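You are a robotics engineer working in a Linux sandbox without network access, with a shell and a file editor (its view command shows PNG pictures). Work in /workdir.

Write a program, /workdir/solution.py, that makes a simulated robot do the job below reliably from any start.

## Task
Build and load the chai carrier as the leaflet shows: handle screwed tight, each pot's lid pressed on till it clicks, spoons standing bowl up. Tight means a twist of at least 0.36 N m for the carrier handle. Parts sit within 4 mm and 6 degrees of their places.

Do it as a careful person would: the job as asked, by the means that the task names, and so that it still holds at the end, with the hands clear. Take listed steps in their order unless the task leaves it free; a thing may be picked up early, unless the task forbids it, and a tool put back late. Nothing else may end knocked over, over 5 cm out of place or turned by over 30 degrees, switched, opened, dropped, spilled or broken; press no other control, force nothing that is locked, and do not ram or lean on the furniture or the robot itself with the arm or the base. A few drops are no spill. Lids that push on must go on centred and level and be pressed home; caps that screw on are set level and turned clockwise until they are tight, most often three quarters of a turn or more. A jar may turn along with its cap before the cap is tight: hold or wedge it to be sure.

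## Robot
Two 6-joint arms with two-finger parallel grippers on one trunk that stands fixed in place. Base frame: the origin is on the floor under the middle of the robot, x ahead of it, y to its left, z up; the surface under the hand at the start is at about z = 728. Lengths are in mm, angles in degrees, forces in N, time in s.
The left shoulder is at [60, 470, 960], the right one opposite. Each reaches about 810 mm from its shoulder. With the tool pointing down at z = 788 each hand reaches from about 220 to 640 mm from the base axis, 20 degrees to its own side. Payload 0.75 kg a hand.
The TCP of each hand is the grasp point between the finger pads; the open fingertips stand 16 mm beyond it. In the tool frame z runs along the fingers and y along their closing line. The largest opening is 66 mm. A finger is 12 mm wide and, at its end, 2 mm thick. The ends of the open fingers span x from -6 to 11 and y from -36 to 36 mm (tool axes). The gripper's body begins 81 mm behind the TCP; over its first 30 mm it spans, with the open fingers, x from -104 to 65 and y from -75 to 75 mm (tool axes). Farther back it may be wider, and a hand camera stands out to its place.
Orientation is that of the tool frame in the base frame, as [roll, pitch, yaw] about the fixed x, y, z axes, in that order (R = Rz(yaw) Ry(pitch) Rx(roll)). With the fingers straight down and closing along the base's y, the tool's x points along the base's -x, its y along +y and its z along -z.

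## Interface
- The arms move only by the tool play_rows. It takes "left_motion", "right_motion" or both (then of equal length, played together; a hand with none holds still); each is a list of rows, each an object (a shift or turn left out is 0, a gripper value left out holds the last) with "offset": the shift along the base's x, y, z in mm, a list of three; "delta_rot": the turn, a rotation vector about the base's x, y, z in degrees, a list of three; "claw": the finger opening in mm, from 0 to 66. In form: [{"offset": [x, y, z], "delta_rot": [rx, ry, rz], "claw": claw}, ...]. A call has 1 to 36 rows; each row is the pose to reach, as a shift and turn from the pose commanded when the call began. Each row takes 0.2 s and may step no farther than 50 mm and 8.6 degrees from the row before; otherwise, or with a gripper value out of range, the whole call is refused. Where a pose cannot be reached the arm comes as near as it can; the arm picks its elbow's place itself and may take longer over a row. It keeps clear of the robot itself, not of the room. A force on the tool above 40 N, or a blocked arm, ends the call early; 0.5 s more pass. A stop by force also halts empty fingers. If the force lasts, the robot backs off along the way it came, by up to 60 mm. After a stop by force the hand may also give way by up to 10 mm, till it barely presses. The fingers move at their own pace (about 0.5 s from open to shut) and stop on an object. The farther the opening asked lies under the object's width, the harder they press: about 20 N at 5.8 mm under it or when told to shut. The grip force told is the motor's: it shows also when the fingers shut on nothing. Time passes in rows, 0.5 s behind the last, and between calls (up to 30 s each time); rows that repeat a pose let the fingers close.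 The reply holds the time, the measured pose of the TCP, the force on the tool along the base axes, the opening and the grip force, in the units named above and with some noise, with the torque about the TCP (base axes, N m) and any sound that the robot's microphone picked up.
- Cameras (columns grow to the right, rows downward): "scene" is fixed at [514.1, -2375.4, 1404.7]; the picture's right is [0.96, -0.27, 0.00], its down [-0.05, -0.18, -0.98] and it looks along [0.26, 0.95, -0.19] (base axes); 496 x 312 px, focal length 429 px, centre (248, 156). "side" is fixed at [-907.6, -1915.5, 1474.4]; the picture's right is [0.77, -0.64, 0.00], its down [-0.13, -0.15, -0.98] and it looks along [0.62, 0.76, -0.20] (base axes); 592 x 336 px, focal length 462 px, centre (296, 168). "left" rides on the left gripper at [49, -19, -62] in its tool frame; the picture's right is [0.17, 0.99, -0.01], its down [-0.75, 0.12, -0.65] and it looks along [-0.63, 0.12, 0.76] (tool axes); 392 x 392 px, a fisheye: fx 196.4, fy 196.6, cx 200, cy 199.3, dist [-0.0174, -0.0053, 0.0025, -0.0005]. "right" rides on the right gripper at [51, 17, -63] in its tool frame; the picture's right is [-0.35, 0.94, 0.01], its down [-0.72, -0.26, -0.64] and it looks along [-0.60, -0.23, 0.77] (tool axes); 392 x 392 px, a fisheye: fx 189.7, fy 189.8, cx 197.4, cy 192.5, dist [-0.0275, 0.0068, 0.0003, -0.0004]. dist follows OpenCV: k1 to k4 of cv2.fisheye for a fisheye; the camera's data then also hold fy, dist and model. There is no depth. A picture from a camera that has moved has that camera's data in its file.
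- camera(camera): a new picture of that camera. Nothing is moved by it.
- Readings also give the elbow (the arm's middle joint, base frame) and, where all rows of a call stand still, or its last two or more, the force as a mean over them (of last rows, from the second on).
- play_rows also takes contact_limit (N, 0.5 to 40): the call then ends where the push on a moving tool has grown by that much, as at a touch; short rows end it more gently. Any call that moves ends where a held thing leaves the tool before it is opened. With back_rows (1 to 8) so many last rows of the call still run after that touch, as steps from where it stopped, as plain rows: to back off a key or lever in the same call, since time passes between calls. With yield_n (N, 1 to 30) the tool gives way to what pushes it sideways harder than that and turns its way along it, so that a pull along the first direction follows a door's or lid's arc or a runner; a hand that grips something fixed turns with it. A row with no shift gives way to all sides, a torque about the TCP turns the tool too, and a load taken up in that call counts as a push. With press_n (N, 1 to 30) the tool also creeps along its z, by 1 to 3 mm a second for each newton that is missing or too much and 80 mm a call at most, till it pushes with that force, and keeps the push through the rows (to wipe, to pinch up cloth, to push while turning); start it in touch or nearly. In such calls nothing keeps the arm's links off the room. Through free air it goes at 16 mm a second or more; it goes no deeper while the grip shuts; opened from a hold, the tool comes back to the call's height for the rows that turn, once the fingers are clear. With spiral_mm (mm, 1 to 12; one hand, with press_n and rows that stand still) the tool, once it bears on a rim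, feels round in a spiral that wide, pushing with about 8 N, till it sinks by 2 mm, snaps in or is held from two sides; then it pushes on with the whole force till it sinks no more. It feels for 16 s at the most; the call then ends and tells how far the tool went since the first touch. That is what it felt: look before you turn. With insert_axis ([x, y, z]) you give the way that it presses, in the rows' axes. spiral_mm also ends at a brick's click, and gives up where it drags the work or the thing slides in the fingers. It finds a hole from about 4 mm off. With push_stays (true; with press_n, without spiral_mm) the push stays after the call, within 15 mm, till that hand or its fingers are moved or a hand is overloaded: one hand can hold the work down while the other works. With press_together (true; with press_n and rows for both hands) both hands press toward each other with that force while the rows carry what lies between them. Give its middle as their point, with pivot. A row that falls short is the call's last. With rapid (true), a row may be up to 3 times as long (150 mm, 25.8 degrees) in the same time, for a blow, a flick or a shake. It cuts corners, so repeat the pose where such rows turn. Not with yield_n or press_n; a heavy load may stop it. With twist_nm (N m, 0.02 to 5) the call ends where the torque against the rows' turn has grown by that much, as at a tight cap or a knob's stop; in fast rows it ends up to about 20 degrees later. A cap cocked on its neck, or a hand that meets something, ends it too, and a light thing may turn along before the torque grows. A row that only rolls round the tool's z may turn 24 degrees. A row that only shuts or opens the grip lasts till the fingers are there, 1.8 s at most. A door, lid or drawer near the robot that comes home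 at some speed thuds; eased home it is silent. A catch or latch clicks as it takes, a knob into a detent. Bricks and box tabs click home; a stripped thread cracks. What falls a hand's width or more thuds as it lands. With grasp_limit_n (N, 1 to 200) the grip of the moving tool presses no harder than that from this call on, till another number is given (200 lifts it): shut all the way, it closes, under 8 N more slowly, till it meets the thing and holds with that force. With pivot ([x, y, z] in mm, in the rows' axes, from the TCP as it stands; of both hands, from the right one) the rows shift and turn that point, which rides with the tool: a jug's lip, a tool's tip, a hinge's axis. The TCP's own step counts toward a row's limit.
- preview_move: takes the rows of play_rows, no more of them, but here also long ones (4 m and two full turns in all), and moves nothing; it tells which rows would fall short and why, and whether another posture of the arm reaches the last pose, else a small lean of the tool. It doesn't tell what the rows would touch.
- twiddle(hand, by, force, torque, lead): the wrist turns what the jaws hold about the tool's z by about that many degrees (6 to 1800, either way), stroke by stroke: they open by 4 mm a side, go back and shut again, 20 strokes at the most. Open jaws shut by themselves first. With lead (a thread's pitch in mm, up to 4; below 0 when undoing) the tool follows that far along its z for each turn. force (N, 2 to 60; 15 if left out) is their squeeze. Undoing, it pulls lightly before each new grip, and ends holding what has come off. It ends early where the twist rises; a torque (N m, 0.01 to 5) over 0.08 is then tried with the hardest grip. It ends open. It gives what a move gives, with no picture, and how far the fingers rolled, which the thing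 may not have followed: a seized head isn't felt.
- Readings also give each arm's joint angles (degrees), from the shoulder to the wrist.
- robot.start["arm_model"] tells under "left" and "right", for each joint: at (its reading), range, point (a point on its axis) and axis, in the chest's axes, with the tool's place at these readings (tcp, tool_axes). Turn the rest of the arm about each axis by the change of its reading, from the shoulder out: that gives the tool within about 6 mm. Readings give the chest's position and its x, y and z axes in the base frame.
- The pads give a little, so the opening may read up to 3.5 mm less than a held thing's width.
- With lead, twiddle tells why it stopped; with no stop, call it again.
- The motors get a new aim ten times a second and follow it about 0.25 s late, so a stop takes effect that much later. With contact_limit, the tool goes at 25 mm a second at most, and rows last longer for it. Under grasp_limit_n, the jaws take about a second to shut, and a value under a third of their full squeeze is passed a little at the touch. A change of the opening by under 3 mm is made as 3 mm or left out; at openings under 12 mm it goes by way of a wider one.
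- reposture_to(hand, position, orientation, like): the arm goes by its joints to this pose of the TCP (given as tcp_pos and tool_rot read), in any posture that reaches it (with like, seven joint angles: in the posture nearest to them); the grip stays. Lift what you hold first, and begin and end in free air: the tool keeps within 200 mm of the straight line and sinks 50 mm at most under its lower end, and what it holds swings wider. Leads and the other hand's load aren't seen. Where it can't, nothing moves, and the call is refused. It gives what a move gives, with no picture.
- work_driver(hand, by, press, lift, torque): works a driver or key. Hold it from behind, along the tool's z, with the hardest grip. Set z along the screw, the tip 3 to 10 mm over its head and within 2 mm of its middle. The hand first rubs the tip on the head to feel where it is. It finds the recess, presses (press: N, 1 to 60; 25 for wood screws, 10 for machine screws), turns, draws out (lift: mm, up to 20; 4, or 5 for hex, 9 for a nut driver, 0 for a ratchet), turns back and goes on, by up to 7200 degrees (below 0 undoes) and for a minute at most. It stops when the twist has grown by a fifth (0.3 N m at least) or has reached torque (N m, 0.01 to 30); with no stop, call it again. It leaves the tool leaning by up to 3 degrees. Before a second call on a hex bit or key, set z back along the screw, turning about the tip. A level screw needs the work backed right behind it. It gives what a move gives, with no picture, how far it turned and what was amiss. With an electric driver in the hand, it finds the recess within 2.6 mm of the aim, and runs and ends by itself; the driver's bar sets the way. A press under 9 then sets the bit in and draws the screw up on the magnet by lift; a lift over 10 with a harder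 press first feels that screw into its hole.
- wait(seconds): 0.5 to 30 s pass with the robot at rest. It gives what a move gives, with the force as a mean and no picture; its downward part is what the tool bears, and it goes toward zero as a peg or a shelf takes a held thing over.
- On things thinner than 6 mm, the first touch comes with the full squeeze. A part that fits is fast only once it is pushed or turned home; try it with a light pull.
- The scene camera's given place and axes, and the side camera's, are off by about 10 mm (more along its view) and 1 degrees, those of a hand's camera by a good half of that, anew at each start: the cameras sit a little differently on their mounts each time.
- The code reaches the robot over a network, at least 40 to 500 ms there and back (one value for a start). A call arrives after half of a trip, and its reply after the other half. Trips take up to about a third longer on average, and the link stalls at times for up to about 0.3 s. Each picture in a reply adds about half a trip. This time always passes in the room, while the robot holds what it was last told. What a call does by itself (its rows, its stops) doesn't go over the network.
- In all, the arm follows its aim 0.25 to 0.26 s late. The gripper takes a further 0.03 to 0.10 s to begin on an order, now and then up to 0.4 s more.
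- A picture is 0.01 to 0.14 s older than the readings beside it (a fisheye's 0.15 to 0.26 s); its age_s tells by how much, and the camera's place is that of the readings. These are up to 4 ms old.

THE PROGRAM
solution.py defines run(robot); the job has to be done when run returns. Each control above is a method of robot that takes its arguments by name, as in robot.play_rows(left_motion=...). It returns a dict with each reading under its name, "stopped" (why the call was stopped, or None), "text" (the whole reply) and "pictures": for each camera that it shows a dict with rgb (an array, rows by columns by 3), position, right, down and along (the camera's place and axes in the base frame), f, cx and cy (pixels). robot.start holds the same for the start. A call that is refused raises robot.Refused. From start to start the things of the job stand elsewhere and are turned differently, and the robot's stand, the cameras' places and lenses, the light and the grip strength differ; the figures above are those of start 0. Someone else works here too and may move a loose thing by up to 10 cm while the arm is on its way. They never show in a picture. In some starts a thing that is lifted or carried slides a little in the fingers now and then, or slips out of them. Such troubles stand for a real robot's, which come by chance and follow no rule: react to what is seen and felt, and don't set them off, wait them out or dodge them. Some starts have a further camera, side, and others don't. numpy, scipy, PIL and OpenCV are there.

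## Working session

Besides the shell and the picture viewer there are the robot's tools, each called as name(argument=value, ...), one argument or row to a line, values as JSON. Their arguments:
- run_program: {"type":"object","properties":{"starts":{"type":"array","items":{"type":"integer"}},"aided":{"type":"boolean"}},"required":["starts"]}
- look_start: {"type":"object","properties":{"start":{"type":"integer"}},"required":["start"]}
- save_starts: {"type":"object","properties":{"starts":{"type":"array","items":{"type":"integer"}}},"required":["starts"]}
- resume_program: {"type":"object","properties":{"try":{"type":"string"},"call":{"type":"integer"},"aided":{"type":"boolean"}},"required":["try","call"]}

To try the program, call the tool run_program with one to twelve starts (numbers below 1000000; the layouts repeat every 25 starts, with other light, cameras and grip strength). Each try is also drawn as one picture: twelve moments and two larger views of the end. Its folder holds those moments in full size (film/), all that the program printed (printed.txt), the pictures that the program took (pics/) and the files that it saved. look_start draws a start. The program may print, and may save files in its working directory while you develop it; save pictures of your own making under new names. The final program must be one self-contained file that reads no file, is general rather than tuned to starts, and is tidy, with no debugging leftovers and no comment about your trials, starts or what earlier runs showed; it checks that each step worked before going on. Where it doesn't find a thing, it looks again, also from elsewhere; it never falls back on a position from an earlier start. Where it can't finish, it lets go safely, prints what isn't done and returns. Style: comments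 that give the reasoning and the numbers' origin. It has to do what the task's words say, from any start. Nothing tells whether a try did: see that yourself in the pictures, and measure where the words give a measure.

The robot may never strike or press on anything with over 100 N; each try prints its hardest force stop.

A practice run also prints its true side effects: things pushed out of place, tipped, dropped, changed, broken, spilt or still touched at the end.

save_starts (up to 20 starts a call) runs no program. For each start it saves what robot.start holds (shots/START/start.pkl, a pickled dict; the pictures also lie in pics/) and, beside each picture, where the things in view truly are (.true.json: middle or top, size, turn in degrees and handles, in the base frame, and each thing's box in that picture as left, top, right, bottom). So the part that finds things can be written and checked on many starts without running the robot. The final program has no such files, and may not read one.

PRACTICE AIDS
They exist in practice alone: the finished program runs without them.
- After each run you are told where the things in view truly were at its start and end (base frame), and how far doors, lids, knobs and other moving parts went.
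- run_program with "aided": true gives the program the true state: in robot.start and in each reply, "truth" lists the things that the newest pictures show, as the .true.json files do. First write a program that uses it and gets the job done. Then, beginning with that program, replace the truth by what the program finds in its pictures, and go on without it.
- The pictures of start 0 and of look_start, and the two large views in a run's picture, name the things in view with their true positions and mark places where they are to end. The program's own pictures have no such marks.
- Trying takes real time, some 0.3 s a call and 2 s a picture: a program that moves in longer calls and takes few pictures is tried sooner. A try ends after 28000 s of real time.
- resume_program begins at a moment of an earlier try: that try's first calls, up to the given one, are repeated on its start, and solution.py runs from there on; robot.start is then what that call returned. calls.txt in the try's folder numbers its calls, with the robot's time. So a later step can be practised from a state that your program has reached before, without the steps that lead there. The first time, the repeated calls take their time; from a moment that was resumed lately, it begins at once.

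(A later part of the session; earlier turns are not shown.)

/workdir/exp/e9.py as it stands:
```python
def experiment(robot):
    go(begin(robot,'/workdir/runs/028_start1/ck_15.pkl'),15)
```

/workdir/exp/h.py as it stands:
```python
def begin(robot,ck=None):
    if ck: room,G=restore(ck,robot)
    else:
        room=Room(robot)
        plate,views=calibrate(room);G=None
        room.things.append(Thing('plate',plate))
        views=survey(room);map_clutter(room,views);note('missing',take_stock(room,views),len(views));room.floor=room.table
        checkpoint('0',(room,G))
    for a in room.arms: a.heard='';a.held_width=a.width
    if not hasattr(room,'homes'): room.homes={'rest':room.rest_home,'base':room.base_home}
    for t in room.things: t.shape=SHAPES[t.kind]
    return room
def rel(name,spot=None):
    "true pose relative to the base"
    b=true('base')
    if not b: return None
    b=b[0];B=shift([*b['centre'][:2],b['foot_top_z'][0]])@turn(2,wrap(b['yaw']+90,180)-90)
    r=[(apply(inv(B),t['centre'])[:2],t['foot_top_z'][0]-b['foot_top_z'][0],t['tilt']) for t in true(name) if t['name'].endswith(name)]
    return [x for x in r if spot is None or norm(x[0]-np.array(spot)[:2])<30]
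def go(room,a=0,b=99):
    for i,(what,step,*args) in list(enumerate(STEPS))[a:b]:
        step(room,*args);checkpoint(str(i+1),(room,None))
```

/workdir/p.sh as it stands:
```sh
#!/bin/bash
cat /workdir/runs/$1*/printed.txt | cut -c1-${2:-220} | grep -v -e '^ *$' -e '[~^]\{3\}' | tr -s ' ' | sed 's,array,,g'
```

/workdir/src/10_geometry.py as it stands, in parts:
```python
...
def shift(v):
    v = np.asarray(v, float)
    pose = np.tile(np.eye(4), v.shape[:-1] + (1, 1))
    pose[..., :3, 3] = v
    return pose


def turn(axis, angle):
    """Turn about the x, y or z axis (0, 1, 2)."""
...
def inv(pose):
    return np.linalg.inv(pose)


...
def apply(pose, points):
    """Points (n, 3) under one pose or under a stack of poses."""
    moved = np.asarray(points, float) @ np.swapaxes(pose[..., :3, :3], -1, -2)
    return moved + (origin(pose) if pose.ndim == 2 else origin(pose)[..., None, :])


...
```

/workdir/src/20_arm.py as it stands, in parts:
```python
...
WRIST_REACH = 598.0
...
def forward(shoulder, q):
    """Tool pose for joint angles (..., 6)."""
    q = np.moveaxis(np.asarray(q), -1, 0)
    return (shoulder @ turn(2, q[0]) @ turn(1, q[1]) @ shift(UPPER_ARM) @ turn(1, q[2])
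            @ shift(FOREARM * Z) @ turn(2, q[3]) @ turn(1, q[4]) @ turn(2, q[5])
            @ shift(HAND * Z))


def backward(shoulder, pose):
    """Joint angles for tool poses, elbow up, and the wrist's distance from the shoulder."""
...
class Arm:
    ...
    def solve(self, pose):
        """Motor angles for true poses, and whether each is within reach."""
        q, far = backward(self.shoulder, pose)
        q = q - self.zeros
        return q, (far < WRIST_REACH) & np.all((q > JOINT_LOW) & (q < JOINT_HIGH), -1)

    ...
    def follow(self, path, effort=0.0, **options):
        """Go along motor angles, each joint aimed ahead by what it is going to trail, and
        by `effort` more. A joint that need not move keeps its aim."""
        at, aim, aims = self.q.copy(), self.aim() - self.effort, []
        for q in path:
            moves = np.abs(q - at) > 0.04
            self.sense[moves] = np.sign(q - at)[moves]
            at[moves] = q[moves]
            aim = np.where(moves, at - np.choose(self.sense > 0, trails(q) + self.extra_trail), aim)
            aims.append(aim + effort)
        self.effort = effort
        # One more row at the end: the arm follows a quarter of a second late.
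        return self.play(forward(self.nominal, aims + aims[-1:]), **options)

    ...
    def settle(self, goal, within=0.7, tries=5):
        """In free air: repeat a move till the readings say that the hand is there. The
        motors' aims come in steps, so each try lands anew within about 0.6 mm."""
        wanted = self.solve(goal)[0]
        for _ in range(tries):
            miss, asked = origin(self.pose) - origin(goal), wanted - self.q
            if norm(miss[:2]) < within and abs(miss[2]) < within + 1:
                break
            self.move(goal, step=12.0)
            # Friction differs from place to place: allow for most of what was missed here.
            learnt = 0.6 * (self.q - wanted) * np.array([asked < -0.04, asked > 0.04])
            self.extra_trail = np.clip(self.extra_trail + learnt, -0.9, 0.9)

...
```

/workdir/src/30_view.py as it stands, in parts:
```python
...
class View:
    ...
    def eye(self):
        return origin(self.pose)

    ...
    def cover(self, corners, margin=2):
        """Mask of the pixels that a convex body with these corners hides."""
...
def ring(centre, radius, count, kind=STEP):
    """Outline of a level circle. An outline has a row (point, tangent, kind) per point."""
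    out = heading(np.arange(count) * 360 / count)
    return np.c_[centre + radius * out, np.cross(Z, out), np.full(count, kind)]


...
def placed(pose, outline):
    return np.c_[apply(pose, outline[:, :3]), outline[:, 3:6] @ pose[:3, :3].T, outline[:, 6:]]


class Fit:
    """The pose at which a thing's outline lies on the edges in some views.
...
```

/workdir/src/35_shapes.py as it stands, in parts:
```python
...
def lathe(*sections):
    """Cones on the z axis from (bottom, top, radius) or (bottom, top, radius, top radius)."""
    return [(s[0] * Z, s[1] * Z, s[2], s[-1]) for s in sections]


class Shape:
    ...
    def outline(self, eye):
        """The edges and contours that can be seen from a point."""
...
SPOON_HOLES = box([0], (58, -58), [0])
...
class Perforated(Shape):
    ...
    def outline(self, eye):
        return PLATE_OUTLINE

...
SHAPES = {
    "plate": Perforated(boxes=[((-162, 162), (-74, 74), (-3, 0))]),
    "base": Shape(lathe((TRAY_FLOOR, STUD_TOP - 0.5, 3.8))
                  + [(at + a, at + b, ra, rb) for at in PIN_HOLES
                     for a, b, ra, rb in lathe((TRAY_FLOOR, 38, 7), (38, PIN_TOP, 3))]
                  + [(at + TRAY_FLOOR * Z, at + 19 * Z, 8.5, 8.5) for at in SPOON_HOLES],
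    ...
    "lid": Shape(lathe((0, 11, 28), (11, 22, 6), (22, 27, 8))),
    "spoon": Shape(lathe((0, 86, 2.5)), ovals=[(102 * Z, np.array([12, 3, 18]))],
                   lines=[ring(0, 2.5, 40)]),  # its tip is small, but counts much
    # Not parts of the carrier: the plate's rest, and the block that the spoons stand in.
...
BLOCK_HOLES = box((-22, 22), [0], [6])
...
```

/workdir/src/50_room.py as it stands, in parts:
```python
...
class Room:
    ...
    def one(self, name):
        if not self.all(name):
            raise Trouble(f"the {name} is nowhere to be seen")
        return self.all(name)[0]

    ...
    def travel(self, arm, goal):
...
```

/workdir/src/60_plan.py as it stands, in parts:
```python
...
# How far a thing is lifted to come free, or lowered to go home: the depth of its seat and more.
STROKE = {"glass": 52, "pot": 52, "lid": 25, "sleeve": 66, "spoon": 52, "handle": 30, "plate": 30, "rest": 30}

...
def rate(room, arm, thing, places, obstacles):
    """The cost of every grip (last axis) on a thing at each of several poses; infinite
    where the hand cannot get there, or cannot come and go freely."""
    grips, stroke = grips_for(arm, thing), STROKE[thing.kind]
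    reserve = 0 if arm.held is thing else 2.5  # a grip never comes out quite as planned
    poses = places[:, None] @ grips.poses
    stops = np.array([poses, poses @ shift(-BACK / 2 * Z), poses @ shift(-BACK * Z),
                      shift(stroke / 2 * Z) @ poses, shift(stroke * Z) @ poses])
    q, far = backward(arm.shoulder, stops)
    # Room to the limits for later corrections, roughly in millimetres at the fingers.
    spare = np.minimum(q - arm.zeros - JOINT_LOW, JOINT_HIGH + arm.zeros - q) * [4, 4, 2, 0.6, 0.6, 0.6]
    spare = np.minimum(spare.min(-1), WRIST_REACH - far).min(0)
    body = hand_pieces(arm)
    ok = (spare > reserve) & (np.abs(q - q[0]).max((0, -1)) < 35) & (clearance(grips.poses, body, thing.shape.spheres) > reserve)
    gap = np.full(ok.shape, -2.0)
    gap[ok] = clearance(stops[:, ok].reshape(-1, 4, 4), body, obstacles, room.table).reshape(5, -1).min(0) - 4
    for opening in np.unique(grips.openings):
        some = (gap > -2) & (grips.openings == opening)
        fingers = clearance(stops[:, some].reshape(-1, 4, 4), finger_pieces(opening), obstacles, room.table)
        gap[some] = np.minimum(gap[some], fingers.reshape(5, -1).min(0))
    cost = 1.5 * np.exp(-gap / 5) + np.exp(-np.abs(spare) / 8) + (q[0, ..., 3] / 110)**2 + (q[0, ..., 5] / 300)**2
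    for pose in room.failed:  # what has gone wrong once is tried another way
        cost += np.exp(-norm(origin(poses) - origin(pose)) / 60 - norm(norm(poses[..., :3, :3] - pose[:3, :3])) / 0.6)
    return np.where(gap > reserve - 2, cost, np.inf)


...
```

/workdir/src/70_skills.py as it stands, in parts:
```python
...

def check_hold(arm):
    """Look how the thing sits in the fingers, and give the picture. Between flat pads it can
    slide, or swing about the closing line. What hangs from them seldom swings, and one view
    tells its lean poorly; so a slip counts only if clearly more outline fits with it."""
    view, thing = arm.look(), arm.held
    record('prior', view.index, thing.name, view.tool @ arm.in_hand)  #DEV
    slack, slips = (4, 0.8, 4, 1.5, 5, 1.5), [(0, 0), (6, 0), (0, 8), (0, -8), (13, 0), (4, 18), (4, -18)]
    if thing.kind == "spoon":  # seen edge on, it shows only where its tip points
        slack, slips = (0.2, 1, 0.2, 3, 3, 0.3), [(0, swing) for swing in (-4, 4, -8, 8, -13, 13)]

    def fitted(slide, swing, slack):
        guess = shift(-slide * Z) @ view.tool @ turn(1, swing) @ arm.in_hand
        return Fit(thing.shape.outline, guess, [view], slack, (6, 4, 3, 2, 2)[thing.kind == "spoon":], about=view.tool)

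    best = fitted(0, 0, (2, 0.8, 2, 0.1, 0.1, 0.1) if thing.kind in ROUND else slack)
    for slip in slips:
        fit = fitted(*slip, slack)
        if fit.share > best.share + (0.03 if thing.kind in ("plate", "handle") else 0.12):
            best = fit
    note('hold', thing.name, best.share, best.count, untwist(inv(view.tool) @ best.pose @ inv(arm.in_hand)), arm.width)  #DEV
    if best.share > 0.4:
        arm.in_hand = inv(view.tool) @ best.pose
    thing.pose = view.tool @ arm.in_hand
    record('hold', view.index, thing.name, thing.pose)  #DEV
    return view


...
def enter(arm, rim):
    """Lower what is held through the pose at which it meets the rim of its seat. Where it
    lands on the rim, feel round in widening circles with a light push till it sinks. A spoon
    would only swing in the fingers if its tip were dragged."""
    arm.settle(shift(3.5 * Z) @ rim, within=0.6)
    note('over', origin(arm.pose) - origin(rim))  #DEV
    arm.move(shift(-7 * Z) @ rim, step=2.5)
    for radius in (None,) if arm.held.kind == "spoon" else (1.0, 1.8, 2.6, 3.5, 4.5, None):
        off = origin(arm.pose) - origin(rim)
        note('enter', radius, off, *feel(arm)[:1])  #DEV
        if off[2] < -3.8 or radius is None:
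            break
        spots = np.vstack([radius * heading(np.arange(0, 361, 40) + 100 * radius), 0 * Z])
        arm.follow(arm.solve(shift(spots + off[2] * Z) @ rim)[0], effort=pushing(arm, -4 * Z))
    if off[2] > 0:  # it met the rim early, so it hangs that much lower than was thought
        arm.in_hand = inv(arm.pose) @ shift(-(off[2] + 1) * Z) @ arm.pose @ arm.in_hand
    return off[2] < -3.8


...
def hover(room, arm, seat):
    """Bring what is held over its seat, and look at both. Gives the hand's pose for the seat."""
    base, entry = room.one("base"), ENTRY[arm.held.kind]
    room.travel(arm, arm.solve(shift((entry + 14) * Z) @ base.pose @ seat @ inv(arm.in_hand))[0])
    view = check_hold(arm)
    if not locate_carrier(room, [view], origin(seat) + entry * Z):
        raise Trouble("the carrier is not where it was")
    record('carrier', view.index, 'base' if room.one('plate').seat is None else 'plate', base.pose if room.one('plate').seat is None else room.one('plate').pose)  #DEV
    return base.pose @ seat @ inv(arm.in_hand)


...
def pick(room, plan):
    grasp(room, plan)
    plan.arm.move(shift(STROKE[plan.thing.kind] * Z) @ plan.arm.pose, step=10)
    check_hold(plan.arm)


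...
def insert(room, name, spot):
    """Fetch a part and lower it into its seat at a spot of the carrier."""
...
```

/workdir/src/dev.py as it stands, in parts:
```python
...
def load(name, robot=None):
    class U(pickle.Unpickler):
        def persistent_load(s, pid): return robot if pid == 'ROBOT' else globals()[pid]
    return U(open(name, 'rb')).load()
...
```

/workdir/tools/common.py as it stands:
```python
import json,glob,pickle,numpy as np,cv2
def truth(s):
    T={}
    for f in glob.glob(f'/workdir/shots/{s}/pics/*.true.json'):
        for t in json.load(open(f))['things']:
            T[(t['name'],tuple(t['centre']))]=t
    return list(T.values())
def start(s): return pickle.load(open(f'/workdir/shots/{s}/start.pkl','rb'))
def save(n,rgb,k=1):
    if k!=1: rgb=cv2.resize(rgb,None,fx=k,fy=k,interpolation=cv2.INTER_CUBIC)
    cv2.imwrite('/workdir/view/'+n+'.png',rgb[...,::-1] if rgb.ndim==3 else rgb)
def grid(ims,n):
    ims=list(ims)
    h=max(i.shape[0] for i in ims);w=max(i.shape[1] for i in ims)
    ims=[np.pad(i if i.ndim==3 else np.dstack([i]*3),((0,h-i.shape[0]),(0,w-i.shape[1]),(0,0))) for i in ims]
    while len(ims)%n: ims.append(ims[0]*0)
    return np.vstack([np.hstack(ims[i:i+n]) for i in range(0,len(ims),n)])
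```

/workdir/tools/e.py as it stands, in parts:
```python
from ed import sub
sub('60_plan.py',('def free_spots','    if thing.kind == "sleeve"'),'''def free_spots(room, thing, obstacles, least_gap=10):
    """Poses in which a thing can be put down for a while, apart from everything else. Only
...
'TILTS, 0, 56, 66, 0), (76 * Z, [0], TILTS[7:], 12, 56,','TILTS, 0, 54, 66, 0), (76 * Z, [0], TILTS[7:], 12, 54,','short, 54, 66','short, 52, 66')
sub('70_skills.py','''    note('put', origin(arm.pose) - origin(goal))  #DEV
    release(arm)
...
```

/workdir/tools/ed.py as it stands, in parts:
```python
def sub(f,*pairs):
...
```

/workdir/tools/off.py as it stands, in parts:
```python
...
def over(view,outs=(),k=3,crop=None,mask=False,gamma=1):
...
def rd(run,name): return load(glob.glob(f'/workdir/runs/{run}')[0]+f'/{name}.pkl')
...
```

```bash
cd /workdir/tools && python3 - <<'E'
from off import *
R=rd('029*','rec');V=rd('029*','views')
for tag,c,_,a in R:
    if tag=='follow' and (664<=c<=669 or 673<=c<=678 or 682<=c<=687 or 700<=c<=705):
        side,q0,path,q,aim,sense,known,r,held=a
        print(c,'want',path[-1]-q0,'miss',q-path[-1],'trail',q-aim)
        last=q
print(last)
ims=[]
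for i in range(1,7):
    v=V[i];P=[a for tag,_,_,a in R if tag in('hold','carrier') and a[0]==i]
    ims.append(cv2.resize(over(v,[placed(a[2],SHAPES[a[1]].outline(apply(inv(a[2]),v.eye))) for a in P],k=7,crop=(apply(P[0][2],20*Z),30)).copy(),(420,420)))
save('a',grid(ims,3))
E
```

```text
664 want [ 0.41  2.63 -3.5  -0.46  1.48  0.62] miss [-0.37 -0.52  1.18  0.06 -0.46 -0.65] trail [-0.43 -0.13  2.01  0.23 -0.81 -0.64]
665 want [ 0.37  0.52 -1.18 -0.06  0.46  0.65] miss [-0.05 -0.13  0.23 -0.07 -0.01 -0.16] trail [-0.34 -0.06  1.77  0.13 -0.64 -0.54]
666 want [ 0.05  0.13 -0.23  0.07  0.01  0.16] miss [-0.   -0.09  0.15 -0.06  0.05  0.38] trail [-0.32 -0.1   1.83 -0.31 -0.58 -0.1 ]
667 want [ 0.    0.09 -0.15  0.06 -0.05 -0.38] miss [ 0.07  0.26 -0.35 -0.03 -0.83 -0.18] trail [-0.25  0.2   1.35 -0.32 -0.51  0.1 ]
668 want [-0.07 -0.26  0.35  0.03  0.83  0.18] miss [-0.24 -0.18  0.46  0.01  0.28  0.17] trail [-0.04  2.81  0.13 -0.27 -0.36 -0.08]
669 want [ 0.23  0.53  0.88  0.05 -1.89 -0.68] miss [-0.17 -0.39 -0.23  0.23  0.74  0.26] trail [-0.49 -0.29 -0.28 -0.08  0.56  0.43]
673 want [-0.41 -0.16  3.32  1.13 -3.69 -1.37] miss [ 0.1  -0.44  0.53 -0.21  0.29  0.19] trail [ 0.18  2.43  0.51 -0.48  0.24  0.35]
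674 want [-0.1   0.44 -0.53  0.21 -0.29 -0.19] miss [ 0.05 -0.46  0.64  0.1  -0.58 -0.31] trail [ 0.18 -0.29  1.92 -0.3  -0.46 -0.04]
675 want [-0.05  0.46 -0.64 -0.1   0.58  0.31] miss [-0.08  0.04  0.21 -0.06 -0.32 -0.05] trail [ 0.09 -0.06  1.87  0.11 -0.73 -0.2 ]
676 want [ 0.08 -0.04 -0.21  0.06  0.32  0.05] miss [ 0.03 -0.26 -0.16 -0.02  0.16  0.27] trail [-0.23  2.38  1.54 -0.36 -0.44  0.09]
677 want [-0.03  0.26  0.16  0.02 -0.16 -0.27] miss [ 0.06 -0.24  0.88  0.03 -0.17 -0.25] trail [-0.2  -0.32  1.17 -0.31 -0.39 -0.16]
678 want [-0.07  0.67  0.33  0.06 -1.38 -0.28] miss [-0.08 -0.28 -0.46  0.19  0.58  0.2 ] trail [ 0.03 -0.5   0.36 -0.15  0.25  0.14]
682 want [-0.35  0.39  1.57  0.6  -1.71 -0.77] miss [-0.   -0.    0.34 -0.08 -0.52 -0.03] trail [ 0.12 -0.05  0.92 -0.39 -0.67 -0.03]
683 want [ 0.    0.   -0.34  0.08  0.52  0.03] miss [-0.06  0.28  0.19 -0.11 -0.16 -0.03] trail [ 0.07  0.24  1.56 -0.46 -0.59 -0.02]
684 want [ 0.06 -0.28 -0.19  0.11  0.16  0.03] miss [ 0.03 -1.08  1.16  0.25 -0.87 -0.43] trail [-0.19  1.57  2.64 -0.17 -1.39 -0.43]
685 want [-0.03  1.08 -1.16 -0.25  0.87  0.43] miss [ 0.05 -1.03  1.99 -0.12 -0.94 -0.37] trail [-0.17 -1.08  3.69  0.03 -1.99 -0.42]
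686 want [-0.05  1.03 -1.99  0.12  0.94  0.37] miss [ 0.03 -0.04  1.02 -0.11 -0.15  0.17] trail [ 0.16 -0.57  2.72 -0.39 -1.31 -0.1 ]
687 want [-0.04  0.46  0.21  0.2  -1.4  -0.72] miss [-0.15 -0.32 -0.26  0.2   0.45  0.62] trail [-0.03 -0.84  0.53 -0.14 -0.01  0.61]
700 want [-0.16  0.35  0.78  1.38 -1.76 -0.56] miss [-0.08  0.69 -0.29 -0.2   0.41 -0.06] trail [-0.    0.72 -0.26 -0.5   0.28  0.23]
701 want [ 0.08 -0.69  0.29  0.2  -0.41  0.06] miss [-0.13  0.34 -0.11  0.06  0.28  0.1 ] trail [-0.46  2.9  -0.25 -0.37  0.4  -0.14]
702 want [ 0.13 -0.34  0.11 -0.06 -0.28 -0.1 ] miss [-0.1   0.25  0.01 -0.02  0.36  0.13] trail [-0.5   3.02 -0.2  -0.03  0.65  0.39]
703 want [ 0.1  -0.25 -0.01  0.02 -0.36 -0.13] miss [-0.03 -0.01  0.23 -0.11 -0.09 -0.16] trail [-0.49  2.91  0.02 -0.12  0.41  0.18]
704 want [ 0.03  0.01 -0.23  0.11  0.09  0.16] miss [ 0.05 -0.06 -0.08 -0.13  0.2   0.11] trail [-0.42  2.86  0.84 -0.52 -0.24 -0.06]
705 want [-0.05  0.39  1.46  0.19 -1.83 -0.6 ] miss [-0.26 -0.07 -0.75  0.56  0.2  -0.01] trail [-0.23  0.37 -0.95  0.13  0.64  0.23]
[ 43.53  52.84  42.15  18.22  81.67 -80.98]
```

View /workdir/view/a.png

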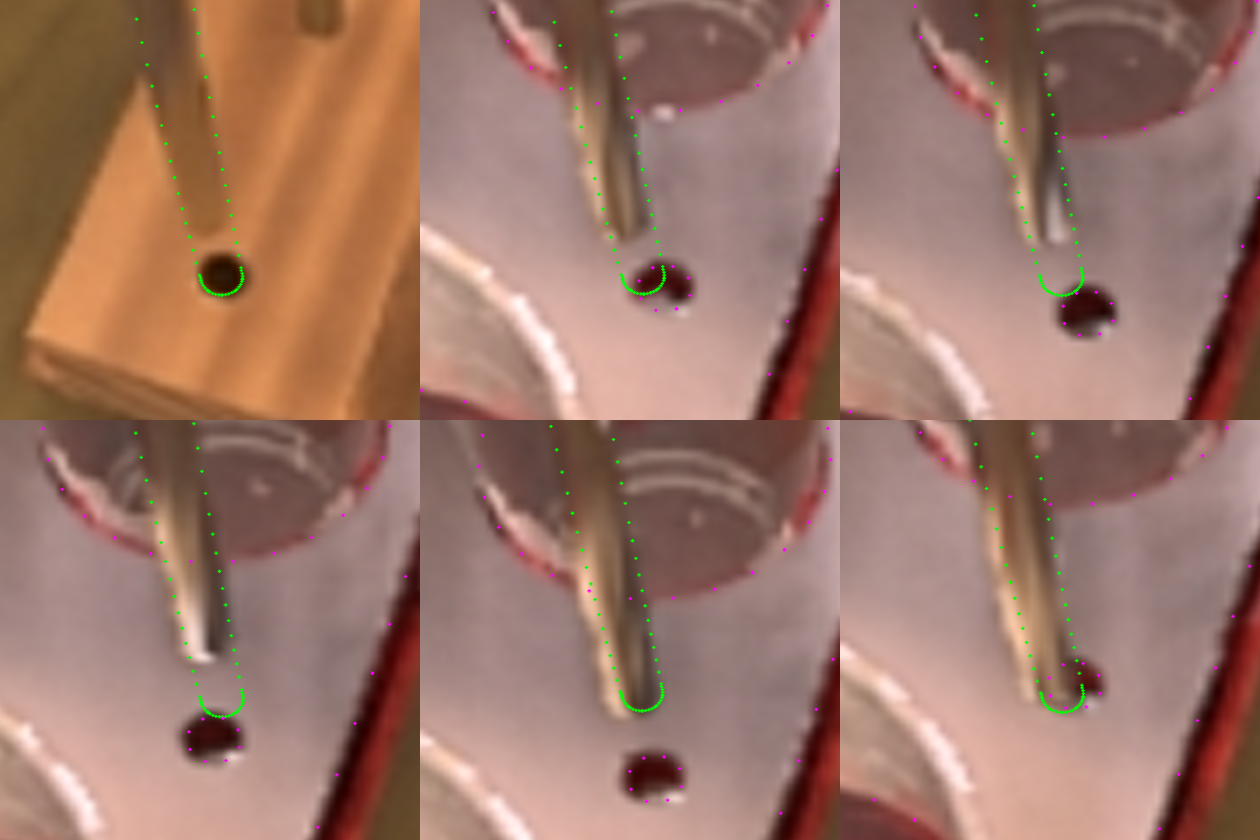

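```bash
cd /workdir/tools && python3 - <<'E'
from off import *
rows=[]
for d in sorted(glob.glob('/workdir/runs/0[12]*/rec.pkl')):
    try: R=load(d)
    except Exception as e: continue
    for r in R:
        if len(r)==4 and r[0]=='follow' and len(r[3])==9:
            side,q0,path,q,aim,sense,known,st,held=r[3]
            if known and not st and abs(path[-1][2]-q0[2])>.15: rows.append([aim[2],q[2],sense[2],backward(np.eye(4),forward(np.eye(4),aim))[1],int(d.split('/')[-2][:3]),r[1],q[1],len(path)])
rows=np.array(rows)
for r in rows[np.argsort(rows[:,0])][:60:1]: print(r[[0,1]],round(r[1]-r[0],2),r[2:].round().astype(int))
E
```

```text
[29.2  30.82] 1.62 [ -1 599  12  28  50  19]
[29.2  30.25] 1.05 [ -1 599  12  42  50  16]
[29.36 30.88] 1.52 [ -1 598  13   6  50  14]
[29.36 31.41] 2.05 [ -1 598  13  20  50   9]
[29.66 30.16] 0.5 [ -1 598  13  22  40   8]
[30.01 31.49] 1.47 [ -1 598  13  42  49  15]
[30.01 32.32] 2.31 [ -1 598  13  28  49  19]
[30.09 29.36] -0.73 [ -1 598  12  14  54  13]
[30.26 29.92] -0.34 [ -1 598  12  36  54  12]
[31.   33.09] 2.09 [ -1 597  12  36  53  13]
[31.4  31.63] 0.23 [ -1 597  13  20  49  11]
[31.4 31.5] 0.09 [ -1 597  13   6  50  14]
[31.83 32.05] 0.22 [ -1 596  13  28  49  19]
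[31.83 34.01] 2.17 [ -1 596  13  42  48  11]
[32.13 33.27] 1.13 [ -1 596  13  14  52  12]
[32.19 32.27] 0.09 [ -1 596  12  34  54  11]
[32.19 32.82] 0.63 [ -1 596  12  38  54  12]
[32.25 33.53] 1.28 [ -1 596  14  20  48  16]
[32.25 33.56] 1.31 [ -1 596  14   6  48  13]
[32.44 32.17] -0.27 [ -1 596  13   6  49  13]
[32.44 32.72] 0.28 [ -1 596  13  20  49  15]
[32.6  33.82] 1.22 [ -1 596  12   6  48  13]
[32.6  34.22] 1.62 [ -1 596  12  20  48  16]
[33.84 35.82] 1.98 [ -1 594  13  12  52  12]
[33.99 35.05] 1.06 [ -1 594  13  14  52  12]
[34.38 33.79] -0.59 [ -1 594  13  36  52  12]
[34.6  34.73] 0.13 [  1 593  13  16  53  12]
[35.48 37.79] 2.32 [ -1 593  13  12  51  11]
[35.82 36.49] 0.66 [ -1 592  13  34  52  11]
[36.24 37.98] 1.75 [  1 592  13  16  52  12]
[36.44 38.12] 1.68 [ -1 591  28 662  52  25]
[36.58 36.92] 0.33 [  1 591  13  38  52  12]
[36.97 37.76] 0.79 [ -1 591  13   6  46  12]
[36.97 38.61] 1.64 [ -1 591  13  20  46  10]
[38.26 39.01] 0.75 [ -1 589  12  28  45  19]
[38.26 40.05] 1.78 [ -1 589  12  42  45  14]
[38.87 40.11] 1.24 [ -1 589  26 548  62   6]
[39.01 40.74] 1.73 [ -1 588  29 698  52   3]
[39.07 39.8 ] 0.72 [ -1 588  29 706  52   2]
[39.19 40.74] 1.55 [ -1 588  13  14  48  12]
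[39.33 40.64] 1.3 [ -1 588  28 593  61   6]
[39.41 42.45] 3.04 [ -1 588  29 670  51   2]
[39.62 42.36] 2.74 [ -1 588  29 671  51   3]
[39.68 41.03] 1.35 [ -1 587  26 545  66   5]
[39.68 40.59] 0.92 [ -1 587  26 546  66   1]
[39.75 40.88] 1.12 [ -1 587  28 591  66   5]
[39.96 41.23] 1.27 [ -1 587  12  28  44  19]
[39.96 41.06] 1.11 [ -1 587  12  43  44  14]
[40.13 41.38] 1.25 [ -1 587  29 697  52   3]
[40.16 41.7 ] 1.54 [ -1 587  13  12  49  13]
[40.29 40.29] -0.0 [ -1 587  12   6  45  12]
[40.29 40.6 ] 0.31 [ -1 587  12  20  45  12]
[40.4 41.1] 0.7 [ -1 587  12  28  44  19]
[40.4  40.55] 0.15 [ -1 587  12  42  45   9]
[40.6  41.44] 0.84 [ -1 586  29 704  53   1]
[40.75 42.58] 1.83 [ -1 586  29 666  52   1]
[40.89 41.93] 1.04 [ -1 586  12  28  44  19]
[40.89 41.08] 0.2 [ -1 586  12  42  44  12]
[40.89 42.66] 1.77 [ -1 586  29 665  52   1]
[40.92 41.66] 0.74 [  1 586  13  16  49  13]
```

```bash
cd /workdir && python3 - <<'E'
import sys;sys.path.insert(0,'tools')
from ed import sub
sub('35_shapes.py','''lathe((0, 86, 2.5)), ovals''','''lathe((0, 86, 2.2, 2.6)), ovals''','ring(0, 2.5, 40)','ring(0, 2.2, 40)')
sub('20_arm.py','learnt = 0.6 * (self.q - wanted) * np.array([asked < -0.04, asked > 0.04])','learnt = 0.5 * np.clip(self.q - wanted, -0.4, 0.4) * np.array([asked < -0.1, asked > 0.1])',
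'self.extra_trail + learnt, -0.9, 0.9)','self.extra_trail + learnt, -0.7, 0.7)',
'''by `effort` more. A joint that need not move keeps its aim."""''','''by `effort` more. A joint that need not move keeps its aim; nor is it turned back
        through its whole friction for a trifle."""''',
'moves = np.abs(q - at) > 0.04','moves = np.abs(q - at + 0.03 * self.sense) > 0.07')
sub('60_plan.py','''    for pose in room.failed:''','''    cost += 0.7 * np.exp(-np.abs(WRIST_REACH - far[0]) / 20)  # a stretched arm is less steady
    for pose in room.failed:''')
sub('70_skills.py','def check_hold(arm)','def check_hold(room, arm)','check_hold(plan.arm)','check_hold(room, plan.arm)','        check_hold(arm)','        check_hold(room, arm)','= check_hold(arm)','= check_hold(room, arm)',
('    if thing.kind == "spoon":  # seen','    best = fitted'),'''    masked, reaches = copy.copy(view), (6, 4, 3, 2, 2)
    if thing.kind == "spoon":  # edge on, it shows only where its tip points; and a hole looks like a tip
        slack, slips, reaches = (0.2, 1, 0.2, 3, 3, 0.3), [(0, swing) for swing in (-4, 4, -8, 8, -13, 13)], (3, 2, 2)
        for hole in [*apply(room.one("block").pose, BLOCK_HOLES + 30 * Z), *apply(room.one("plate").pose, SPOON_HOLES)]:
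            masked.clear = masked.clear & 1 - view.cover(ring(hole, 4.5, 8)[:, :3], 1)

    def fitted(slide, swing, slack):
        guess = shift(-slide * Z) @ view.tool @ turn(1, swing) @ arm.in_hand
        return Fit(thing.shape.outline, guess, [masked], slack, reaches, about=view.tool)

''',''' till it sinks. A spoon
    would only swing in the fingers if its tip were dragged."""''',''' till it sinks."""''','(None,) if arm.held.kind == "spoon" else (1.0','(1.0',
'''    room.travel(arm, arm.solve(shift((entry + 14) * Z) @''','''    above = 22 if arm.held.kind == "spoon" else 14  # its tip has to show clear of the hole
    room.travel(arm, arm.solve(shift((entry + above) * Z) @''')
sub('60_plan.py','"spoon": 52,','"spoon": 58,')
E
./build.sh exp/h.py exp/e9.py
```

```text
(no output)
```

resume_program(
  try="028_start1",
  call=651,
  aided=true,
)

```text
start 1: the program ran to its end; ended at 1178 s after 112 calls; force stops 0; side effects: none; picture: runs/030_start1/film.png
truly, at the start (base frame, mm): carrier base middle [566.0, -40.0, 757.0], turned -84.0 degrees; spacer sleeve middle [516.0, -291.0, 746.0], turned -34.0 degrees; ring plate middle [379.0, -43.0, 746.0], turned 92.0 degrees; cutting glass middle [344.0, 206.0, 771.0], turned -131.0 degrees; cutting glass middle [715.0, -369.0, 771.0], turned -26.0 degrees; cutting glass middle [532.0, 194.0, 771.0], turned 2.0 degrees; cutting glass middle [480.0, 296.0, 771.0], turned -136.0 degrees; cutting glass middle [419.0, -254.0, 771.0], turned -137.0 degrees; cutting glass middle [610.0, 317.0, 771.0], turned 9.0 degrees; white sugar pot middle [645.0, 257.0, 764.0], turned -180.0 degrees; green fennel pot middle [300.0, 313.0, 764.0], turned -36.0 degrees; stirring spoon middle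 [345.0, -321.0, 795.0], turned -37.0 degrees; stirring spoon middle [352.0, -362.0, 795.0], turned -47.0 degrees; carrier handle middle [347.0, -403.0, 740.0], turned 73.0 degrees; white pot lid middle [477.0, -378.0, 742.0], turned -88.0 degrees; green pot lid middle [654.0, -319.0, 742.0], turned 172.0 degrees
truly, at the end (base frame, mm): carrier base middle [558.0, -31.0, 757.0], turned -83.0 degrees; ring plate middle [558.0, -31.0, 769.0], turned 98.0 degrees; cutting glass middle [512.0, 14.0, 776.0], turned 66.0 degrees; cutting glass middle [605.0, -75.0, 776.0], turned 90.0 degrees; cutting glass middle [589.0, 26.0, 776.0], turned -133.0 degrees; cutting glass middle [580.0, 100.0, 776.0], turned -158.0 degrees; cutting glass middle [524.0, -84.0, 776.0], turned 70.0 degrees; cutting glass middle [502.0, 90.0, 776.0], turned -4.0 degrees; white sugar pot middle [615.0, -154.0, 769.0], turned 124.0 degrees; green fennel pot middle [535.0, -165.0, 769.0], turned 21.0 degrees; stirring spoon middle [500.0, -37.0, 794.0], turned 16.0 degrees; stirring spoon middle [618.0, 26.0, 758.0], turned -18.0 degrees; carrier handle middle [558.0, -31.0, 841.0], turned -162.0 degrees; white pot lid middle [615.0, -154.0, 808.0], turned -45.0 degrees; green pot lid middle [535.0, -165.0, 808.0], turned -91.0 degrees; spoon block middle [344.0, -312.0, 747.0], turned -82.0 degrees
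```

```bash
cd /workdir && ./p.sh 030 170 | grep -v -e '] at ' -e '] width' -e '] carrier'
```

```text
[651/0] PLAN spoon right True 1.7 20.24 21.0 [ -4.8 -0. 107.6] [435.9 -32.1 734.2]
[655/1] seen spoon 1.26 [ 0.6 0.4 -0. -0.5 0.9 1.8]
[660/2] hold spoon 0.53 17 [-0. -0.4 0. 0.2 -0.6 -0. ] 4.3
[663/3] hold spoon 0.63 36 [-0. -1. 0. 1.4 -7.6 -0.1] 4.3
[668/3] over [ 0.6 -0.7 2. ]
[669/3] enter 1.0 [ 0.1 0.5 -0.5] [11.3 8.8 -1.7]
[670/3] enter 1.8 [-0.3 -0.2 -2.7] [15.1 10.9 0.9]
[671/3] enter 2.6 [-0.3 -0.2 -2.9] [-1.5 -1.8 6.4]
[672/3] enter 3.5 [-0.5 -1.2 -3.3] [-16.5 -14.5 5.1]
[673/3] enter 4.5 [ 1.6 -1.9 -3.2] [-1.7 -2.7 1.2]
[674/3] enter None [ 2. -1.8 -3.7] [18.9 15.6 2.6]
[674/3] down False [ 2. -1.8 31.3] [(([-7. , 56.1]), 39.0, 11)]
[677/4] hold spoon 0.61 13 [ 0. -0.6 0. 0.4 0.5 0. ] 4.3
[682/4] over [1.9 1.2 6.9]
[683/4] enter 1.0 [ 0.3 2. -4.3] [-8.1 -8.7 3.7]
[684/4] down False [ 9.6 1. 25.6] [(([-9.9, 62.2]), 39.0, 15)]
[687/5] hold spoon 0.75 18 [ 0. 0.5 0. -0.8 0.8 0. ] 4.3
[692/5] over [0.8 1.8 7.1]
[693/5] enter 1.0 [ 0.2 1.5 -7. ] [7.3 5. 3.6]
[694/5] down True [1.6 2. 2.2] [(([-15. , 59.3]), 16.0, 19)]
[695/5] !!MOVED stirring spoon [439.0, -12.0, 806.0] [446.0, 21.0, 758.0] 63 hands [476, 101]
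[697/6] INSPECT spoon 0.86 1.01 0.48 [-1.8 2.4 -0.2] 1.08 []
[697/6] CHECKPOINT 16 call 697 clock 1061.0
[697/6] PLAN spoon right True 0.49 7.22 7.0 [ -1.6 0. 109.3] [320.1 -32.9 734.6]
[701/7] seen spoon 1.61 [-0.9 0.7 -0.1 -0.9 -1.2 -0.6]
[706/8] hold spoon 0.78 91 [ 0. -1. 0. -0.8 0.7 0. ] 4.3
[709/9] hold spoon 0.81 54 [ 0.1 -0.3 0.2 -0.6 3.1 -0. ] 4.3
[714/9] over [0. 1. 3.2]
[715/9] enter 1.0 [ 0.6 3.5 -0.9] [ 5.9 10.9 14.1]
[716/9] enter 1.8 [-1.7 0.7 -1.2] [ 8.5 14.8 0.7]
[717/9] enter 2.6 [-1.8 -1.1 -9. ] [ -7. -10.2 0.5]
[718/9] down True [-2. 1.4 -0.8] [(([ -1., -58.]), 7.0, 0)]
[721/10] INSPECT spoon 1.47 1.75 0.55 [-3.2 0.5 -1.7] 1.46 [(([ -1., -58.]), 5.0, 0)]
[721/10] CHECKPOINT 17 call 721 clock 1097.8
[721/10] PLAN rest left True 2.92 0.14 0.08 [89. 47.5 19. ] [360.8 -57.6 728. ]
[727/11] seen rest 1.67 [-1.2 -1.1 1.1 -0.1 0. 0.1]
[735/12] hold rest 0.71 79 [ 1.2 -0.1 0.7 -0.9 0. -0.1] 10.8
[737/12] PLAN handle right True 1.3 35.0 35.0 [ -1. 0.5 135.5] [565. -43.6 768.8]
[740/13] seen handle 1.94 [-3.7 -1.3 3.7 0.5 -0. 4. ]
[746/13] !!MOVED carrier base [380.0, -28.0, 757.0] [499.0, -28.0, 757.0] 0 hands [529, 156]
[746/13] !!MOVED ring plate [380.0, -29.0, 769.0] [500.0, -28.0, 769.0] 0 hands [524, 144]
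[746/13] !!MOVED cutting glass [340.0, 21.0, 776.0] [455.0, 18.0, 776.0] 0 hands [471, 152]
[746/13] !!MOVED cutting glass [340.0, 21.0, 776.0] [546.0, -73.0, 776.0] 0 hands [572, 151]
[746/13] !!MOVED cutting glass [340.0, 21.0, 776.0] [532.0, 28.0, 776.0] 0 hands [484, 152]
[746/13] !!MOVED cutting glass [340.0, 21.0, 776.0] [526.0, 103.0, 776.0] 0 hands [424, 192]
[746/13] !!MOVED cutting glass [340.0, 21.0, 776.0] [465.0, -80.0, 776.0] 0 hands [558, 150]
[746/13] !!MOVED cutting glass [340.0, 21.0, 776.0] [447.0, 94.0, 776.0] 0 hands [407, 192]
[746/13] !!MOVED white sugar pot [424.0, -157.0, 769.0] [554.0, -152.0, 769.0] 0 hands [646, 196]
[746/13] !!MOVED green fennel pot [343.0, -160.0, 769.0] [473.0, -161.0, 769.0] 0 hands [635, 197]
[746/13] !!MOVED stirring spoon [322.0, -28.0, 794.0] [442.0, -32.0, 794.0] 0 hands [503, 133]
[746/13] !!MOVED stirring spoon [322.0, -28.0, 794.0] [562.0, 27.0, 758.0] 64 hands [505, 176]
[746/13] !!MOVED white pot lid [424.0, -157.0, 808.0] [554.0, -152.0, 808.0] 0 hands [632, 170]
[746/13] !!MOVED green pot lid [343.0, -160.0, 808.0] [473.0, -161.0, 808.0] 0 hands [621, 170]
[747/13] !!MOVED carrier base [499.0, -28.0, 757.0] [558.0, -30.0, 757.0] 0 hands [549, 156]
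[747/13] !!MOVED ring plate [500.0, -28.0, 769.0] [558.0, -31.0, 769.0] 0 hands [544, 144]
[747/13] !!MOVED cutting glass [455.0, 18.0, 776.0] [512.0, 14.0, 776.0] 0 hands [489, 152]
[747/13] !!MOVED cutting glass [455.0, 18.0, 776.0] [605.0, -75.0, 776.0] 0 hands [596, 151]
[747/13] !!MOVED cutting glass [455.0, 18.0, 776.0] [589.0, 26.0, 776.0] 0 hands [508, 152]
[747/13] !!MOVED cutting glass [455.0, 18.0, 776.0] [580.0, 101.0, 776.0] 0 hands [449, 193]
[747/13] !!MOVED cutting glass [455.0, 18.0, 776.0] [524.0, -84.0, 776.0] 0 hands [575, 151]
[747/13] !!MOVED cutting glass [455.0, 18.0, 776.0] [502.0, 90.0, 776.0] 0 hands [425, 193]
[747/13] !!MOVED white sugar pot [554.0, -152.0, 769.0] [615.0, -154.0, 769.0] 0 hands [668, 197]
[747/13] !!MOVED green fennel pot [473.0, -161.0, 769.0] [535.0, -165.0, 769.0] 0 hands [652, 197]
[747/13] !!MOVED stirring spoon [442.0, -32.0, 794.0] [501.0, -37.0, 794.0] 1 hands [521, 133]
[747/13] !!MOVED stirring spoon [442.0, -32.0, 794.0] [618.0, 26.0, 758.0] 64 hands [530, 176]
[747/13] !!MOVED white pot lid [554.0, -152.0, 808.0] [615.0, -154.0, 808.0] 0 hands [655, 170]
[747/13] !!MOVED green pot lid [473.0, -161.0, 808.0] [535.0, -165.0, 808.0] 0 hands [639, 171]
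[747/13] towed [ 5.9 10.9 -0.3 -0.4 0.9 -0.5] [([558.0, -30.0, 757.0], -83.0, 0)]
[756/15] hold rest 0.72 77 [-0.3 -0.1 0.3 -0.3 0.6 0. ] 10.8
[758/15] put [ 0.6 -1.5 -1.2]
[761/16] seen rest 1.64 [ 0.6 -1.8 1.1 -0.1 0. -0.3]
[763/16] CHECKPOINT 18 call 763 clock 1178.3
real 214 cpu 3
```

```bash
cd /workdir/tools && cat > ov3.py <<'E'
from off import *
R=rd(sys.argv[1],'rec');V=rd(sys.argv[1],'views');ims=[];h=float(sys.argv[3])
for i in eval('np.r_['+sys.argv[2]+']'):
    v=V[i];P=[a for t in('hold','seen','prior','carrier') for tag,_,_,a in R if tag==t and a[0]==i]
    ims.append(cv2.putText(cv2.resize(over(v,[placed(a[2],SHAPES[a[1].split()[-1]].outline(apply(inv(a[2]),v.eye))) for a in P],k=200/h,crop=(apply(P[0][2],25*Z),h)).copy(),(400,400)),str(i),(5,20),0,.6,(255,255,0),2))
save('a',grid(ims,min(4,len(ims))))
E
python3 ov3.py '030*' 1,2,3,4,5,7,8,9 45
```

```text
(no output)
```

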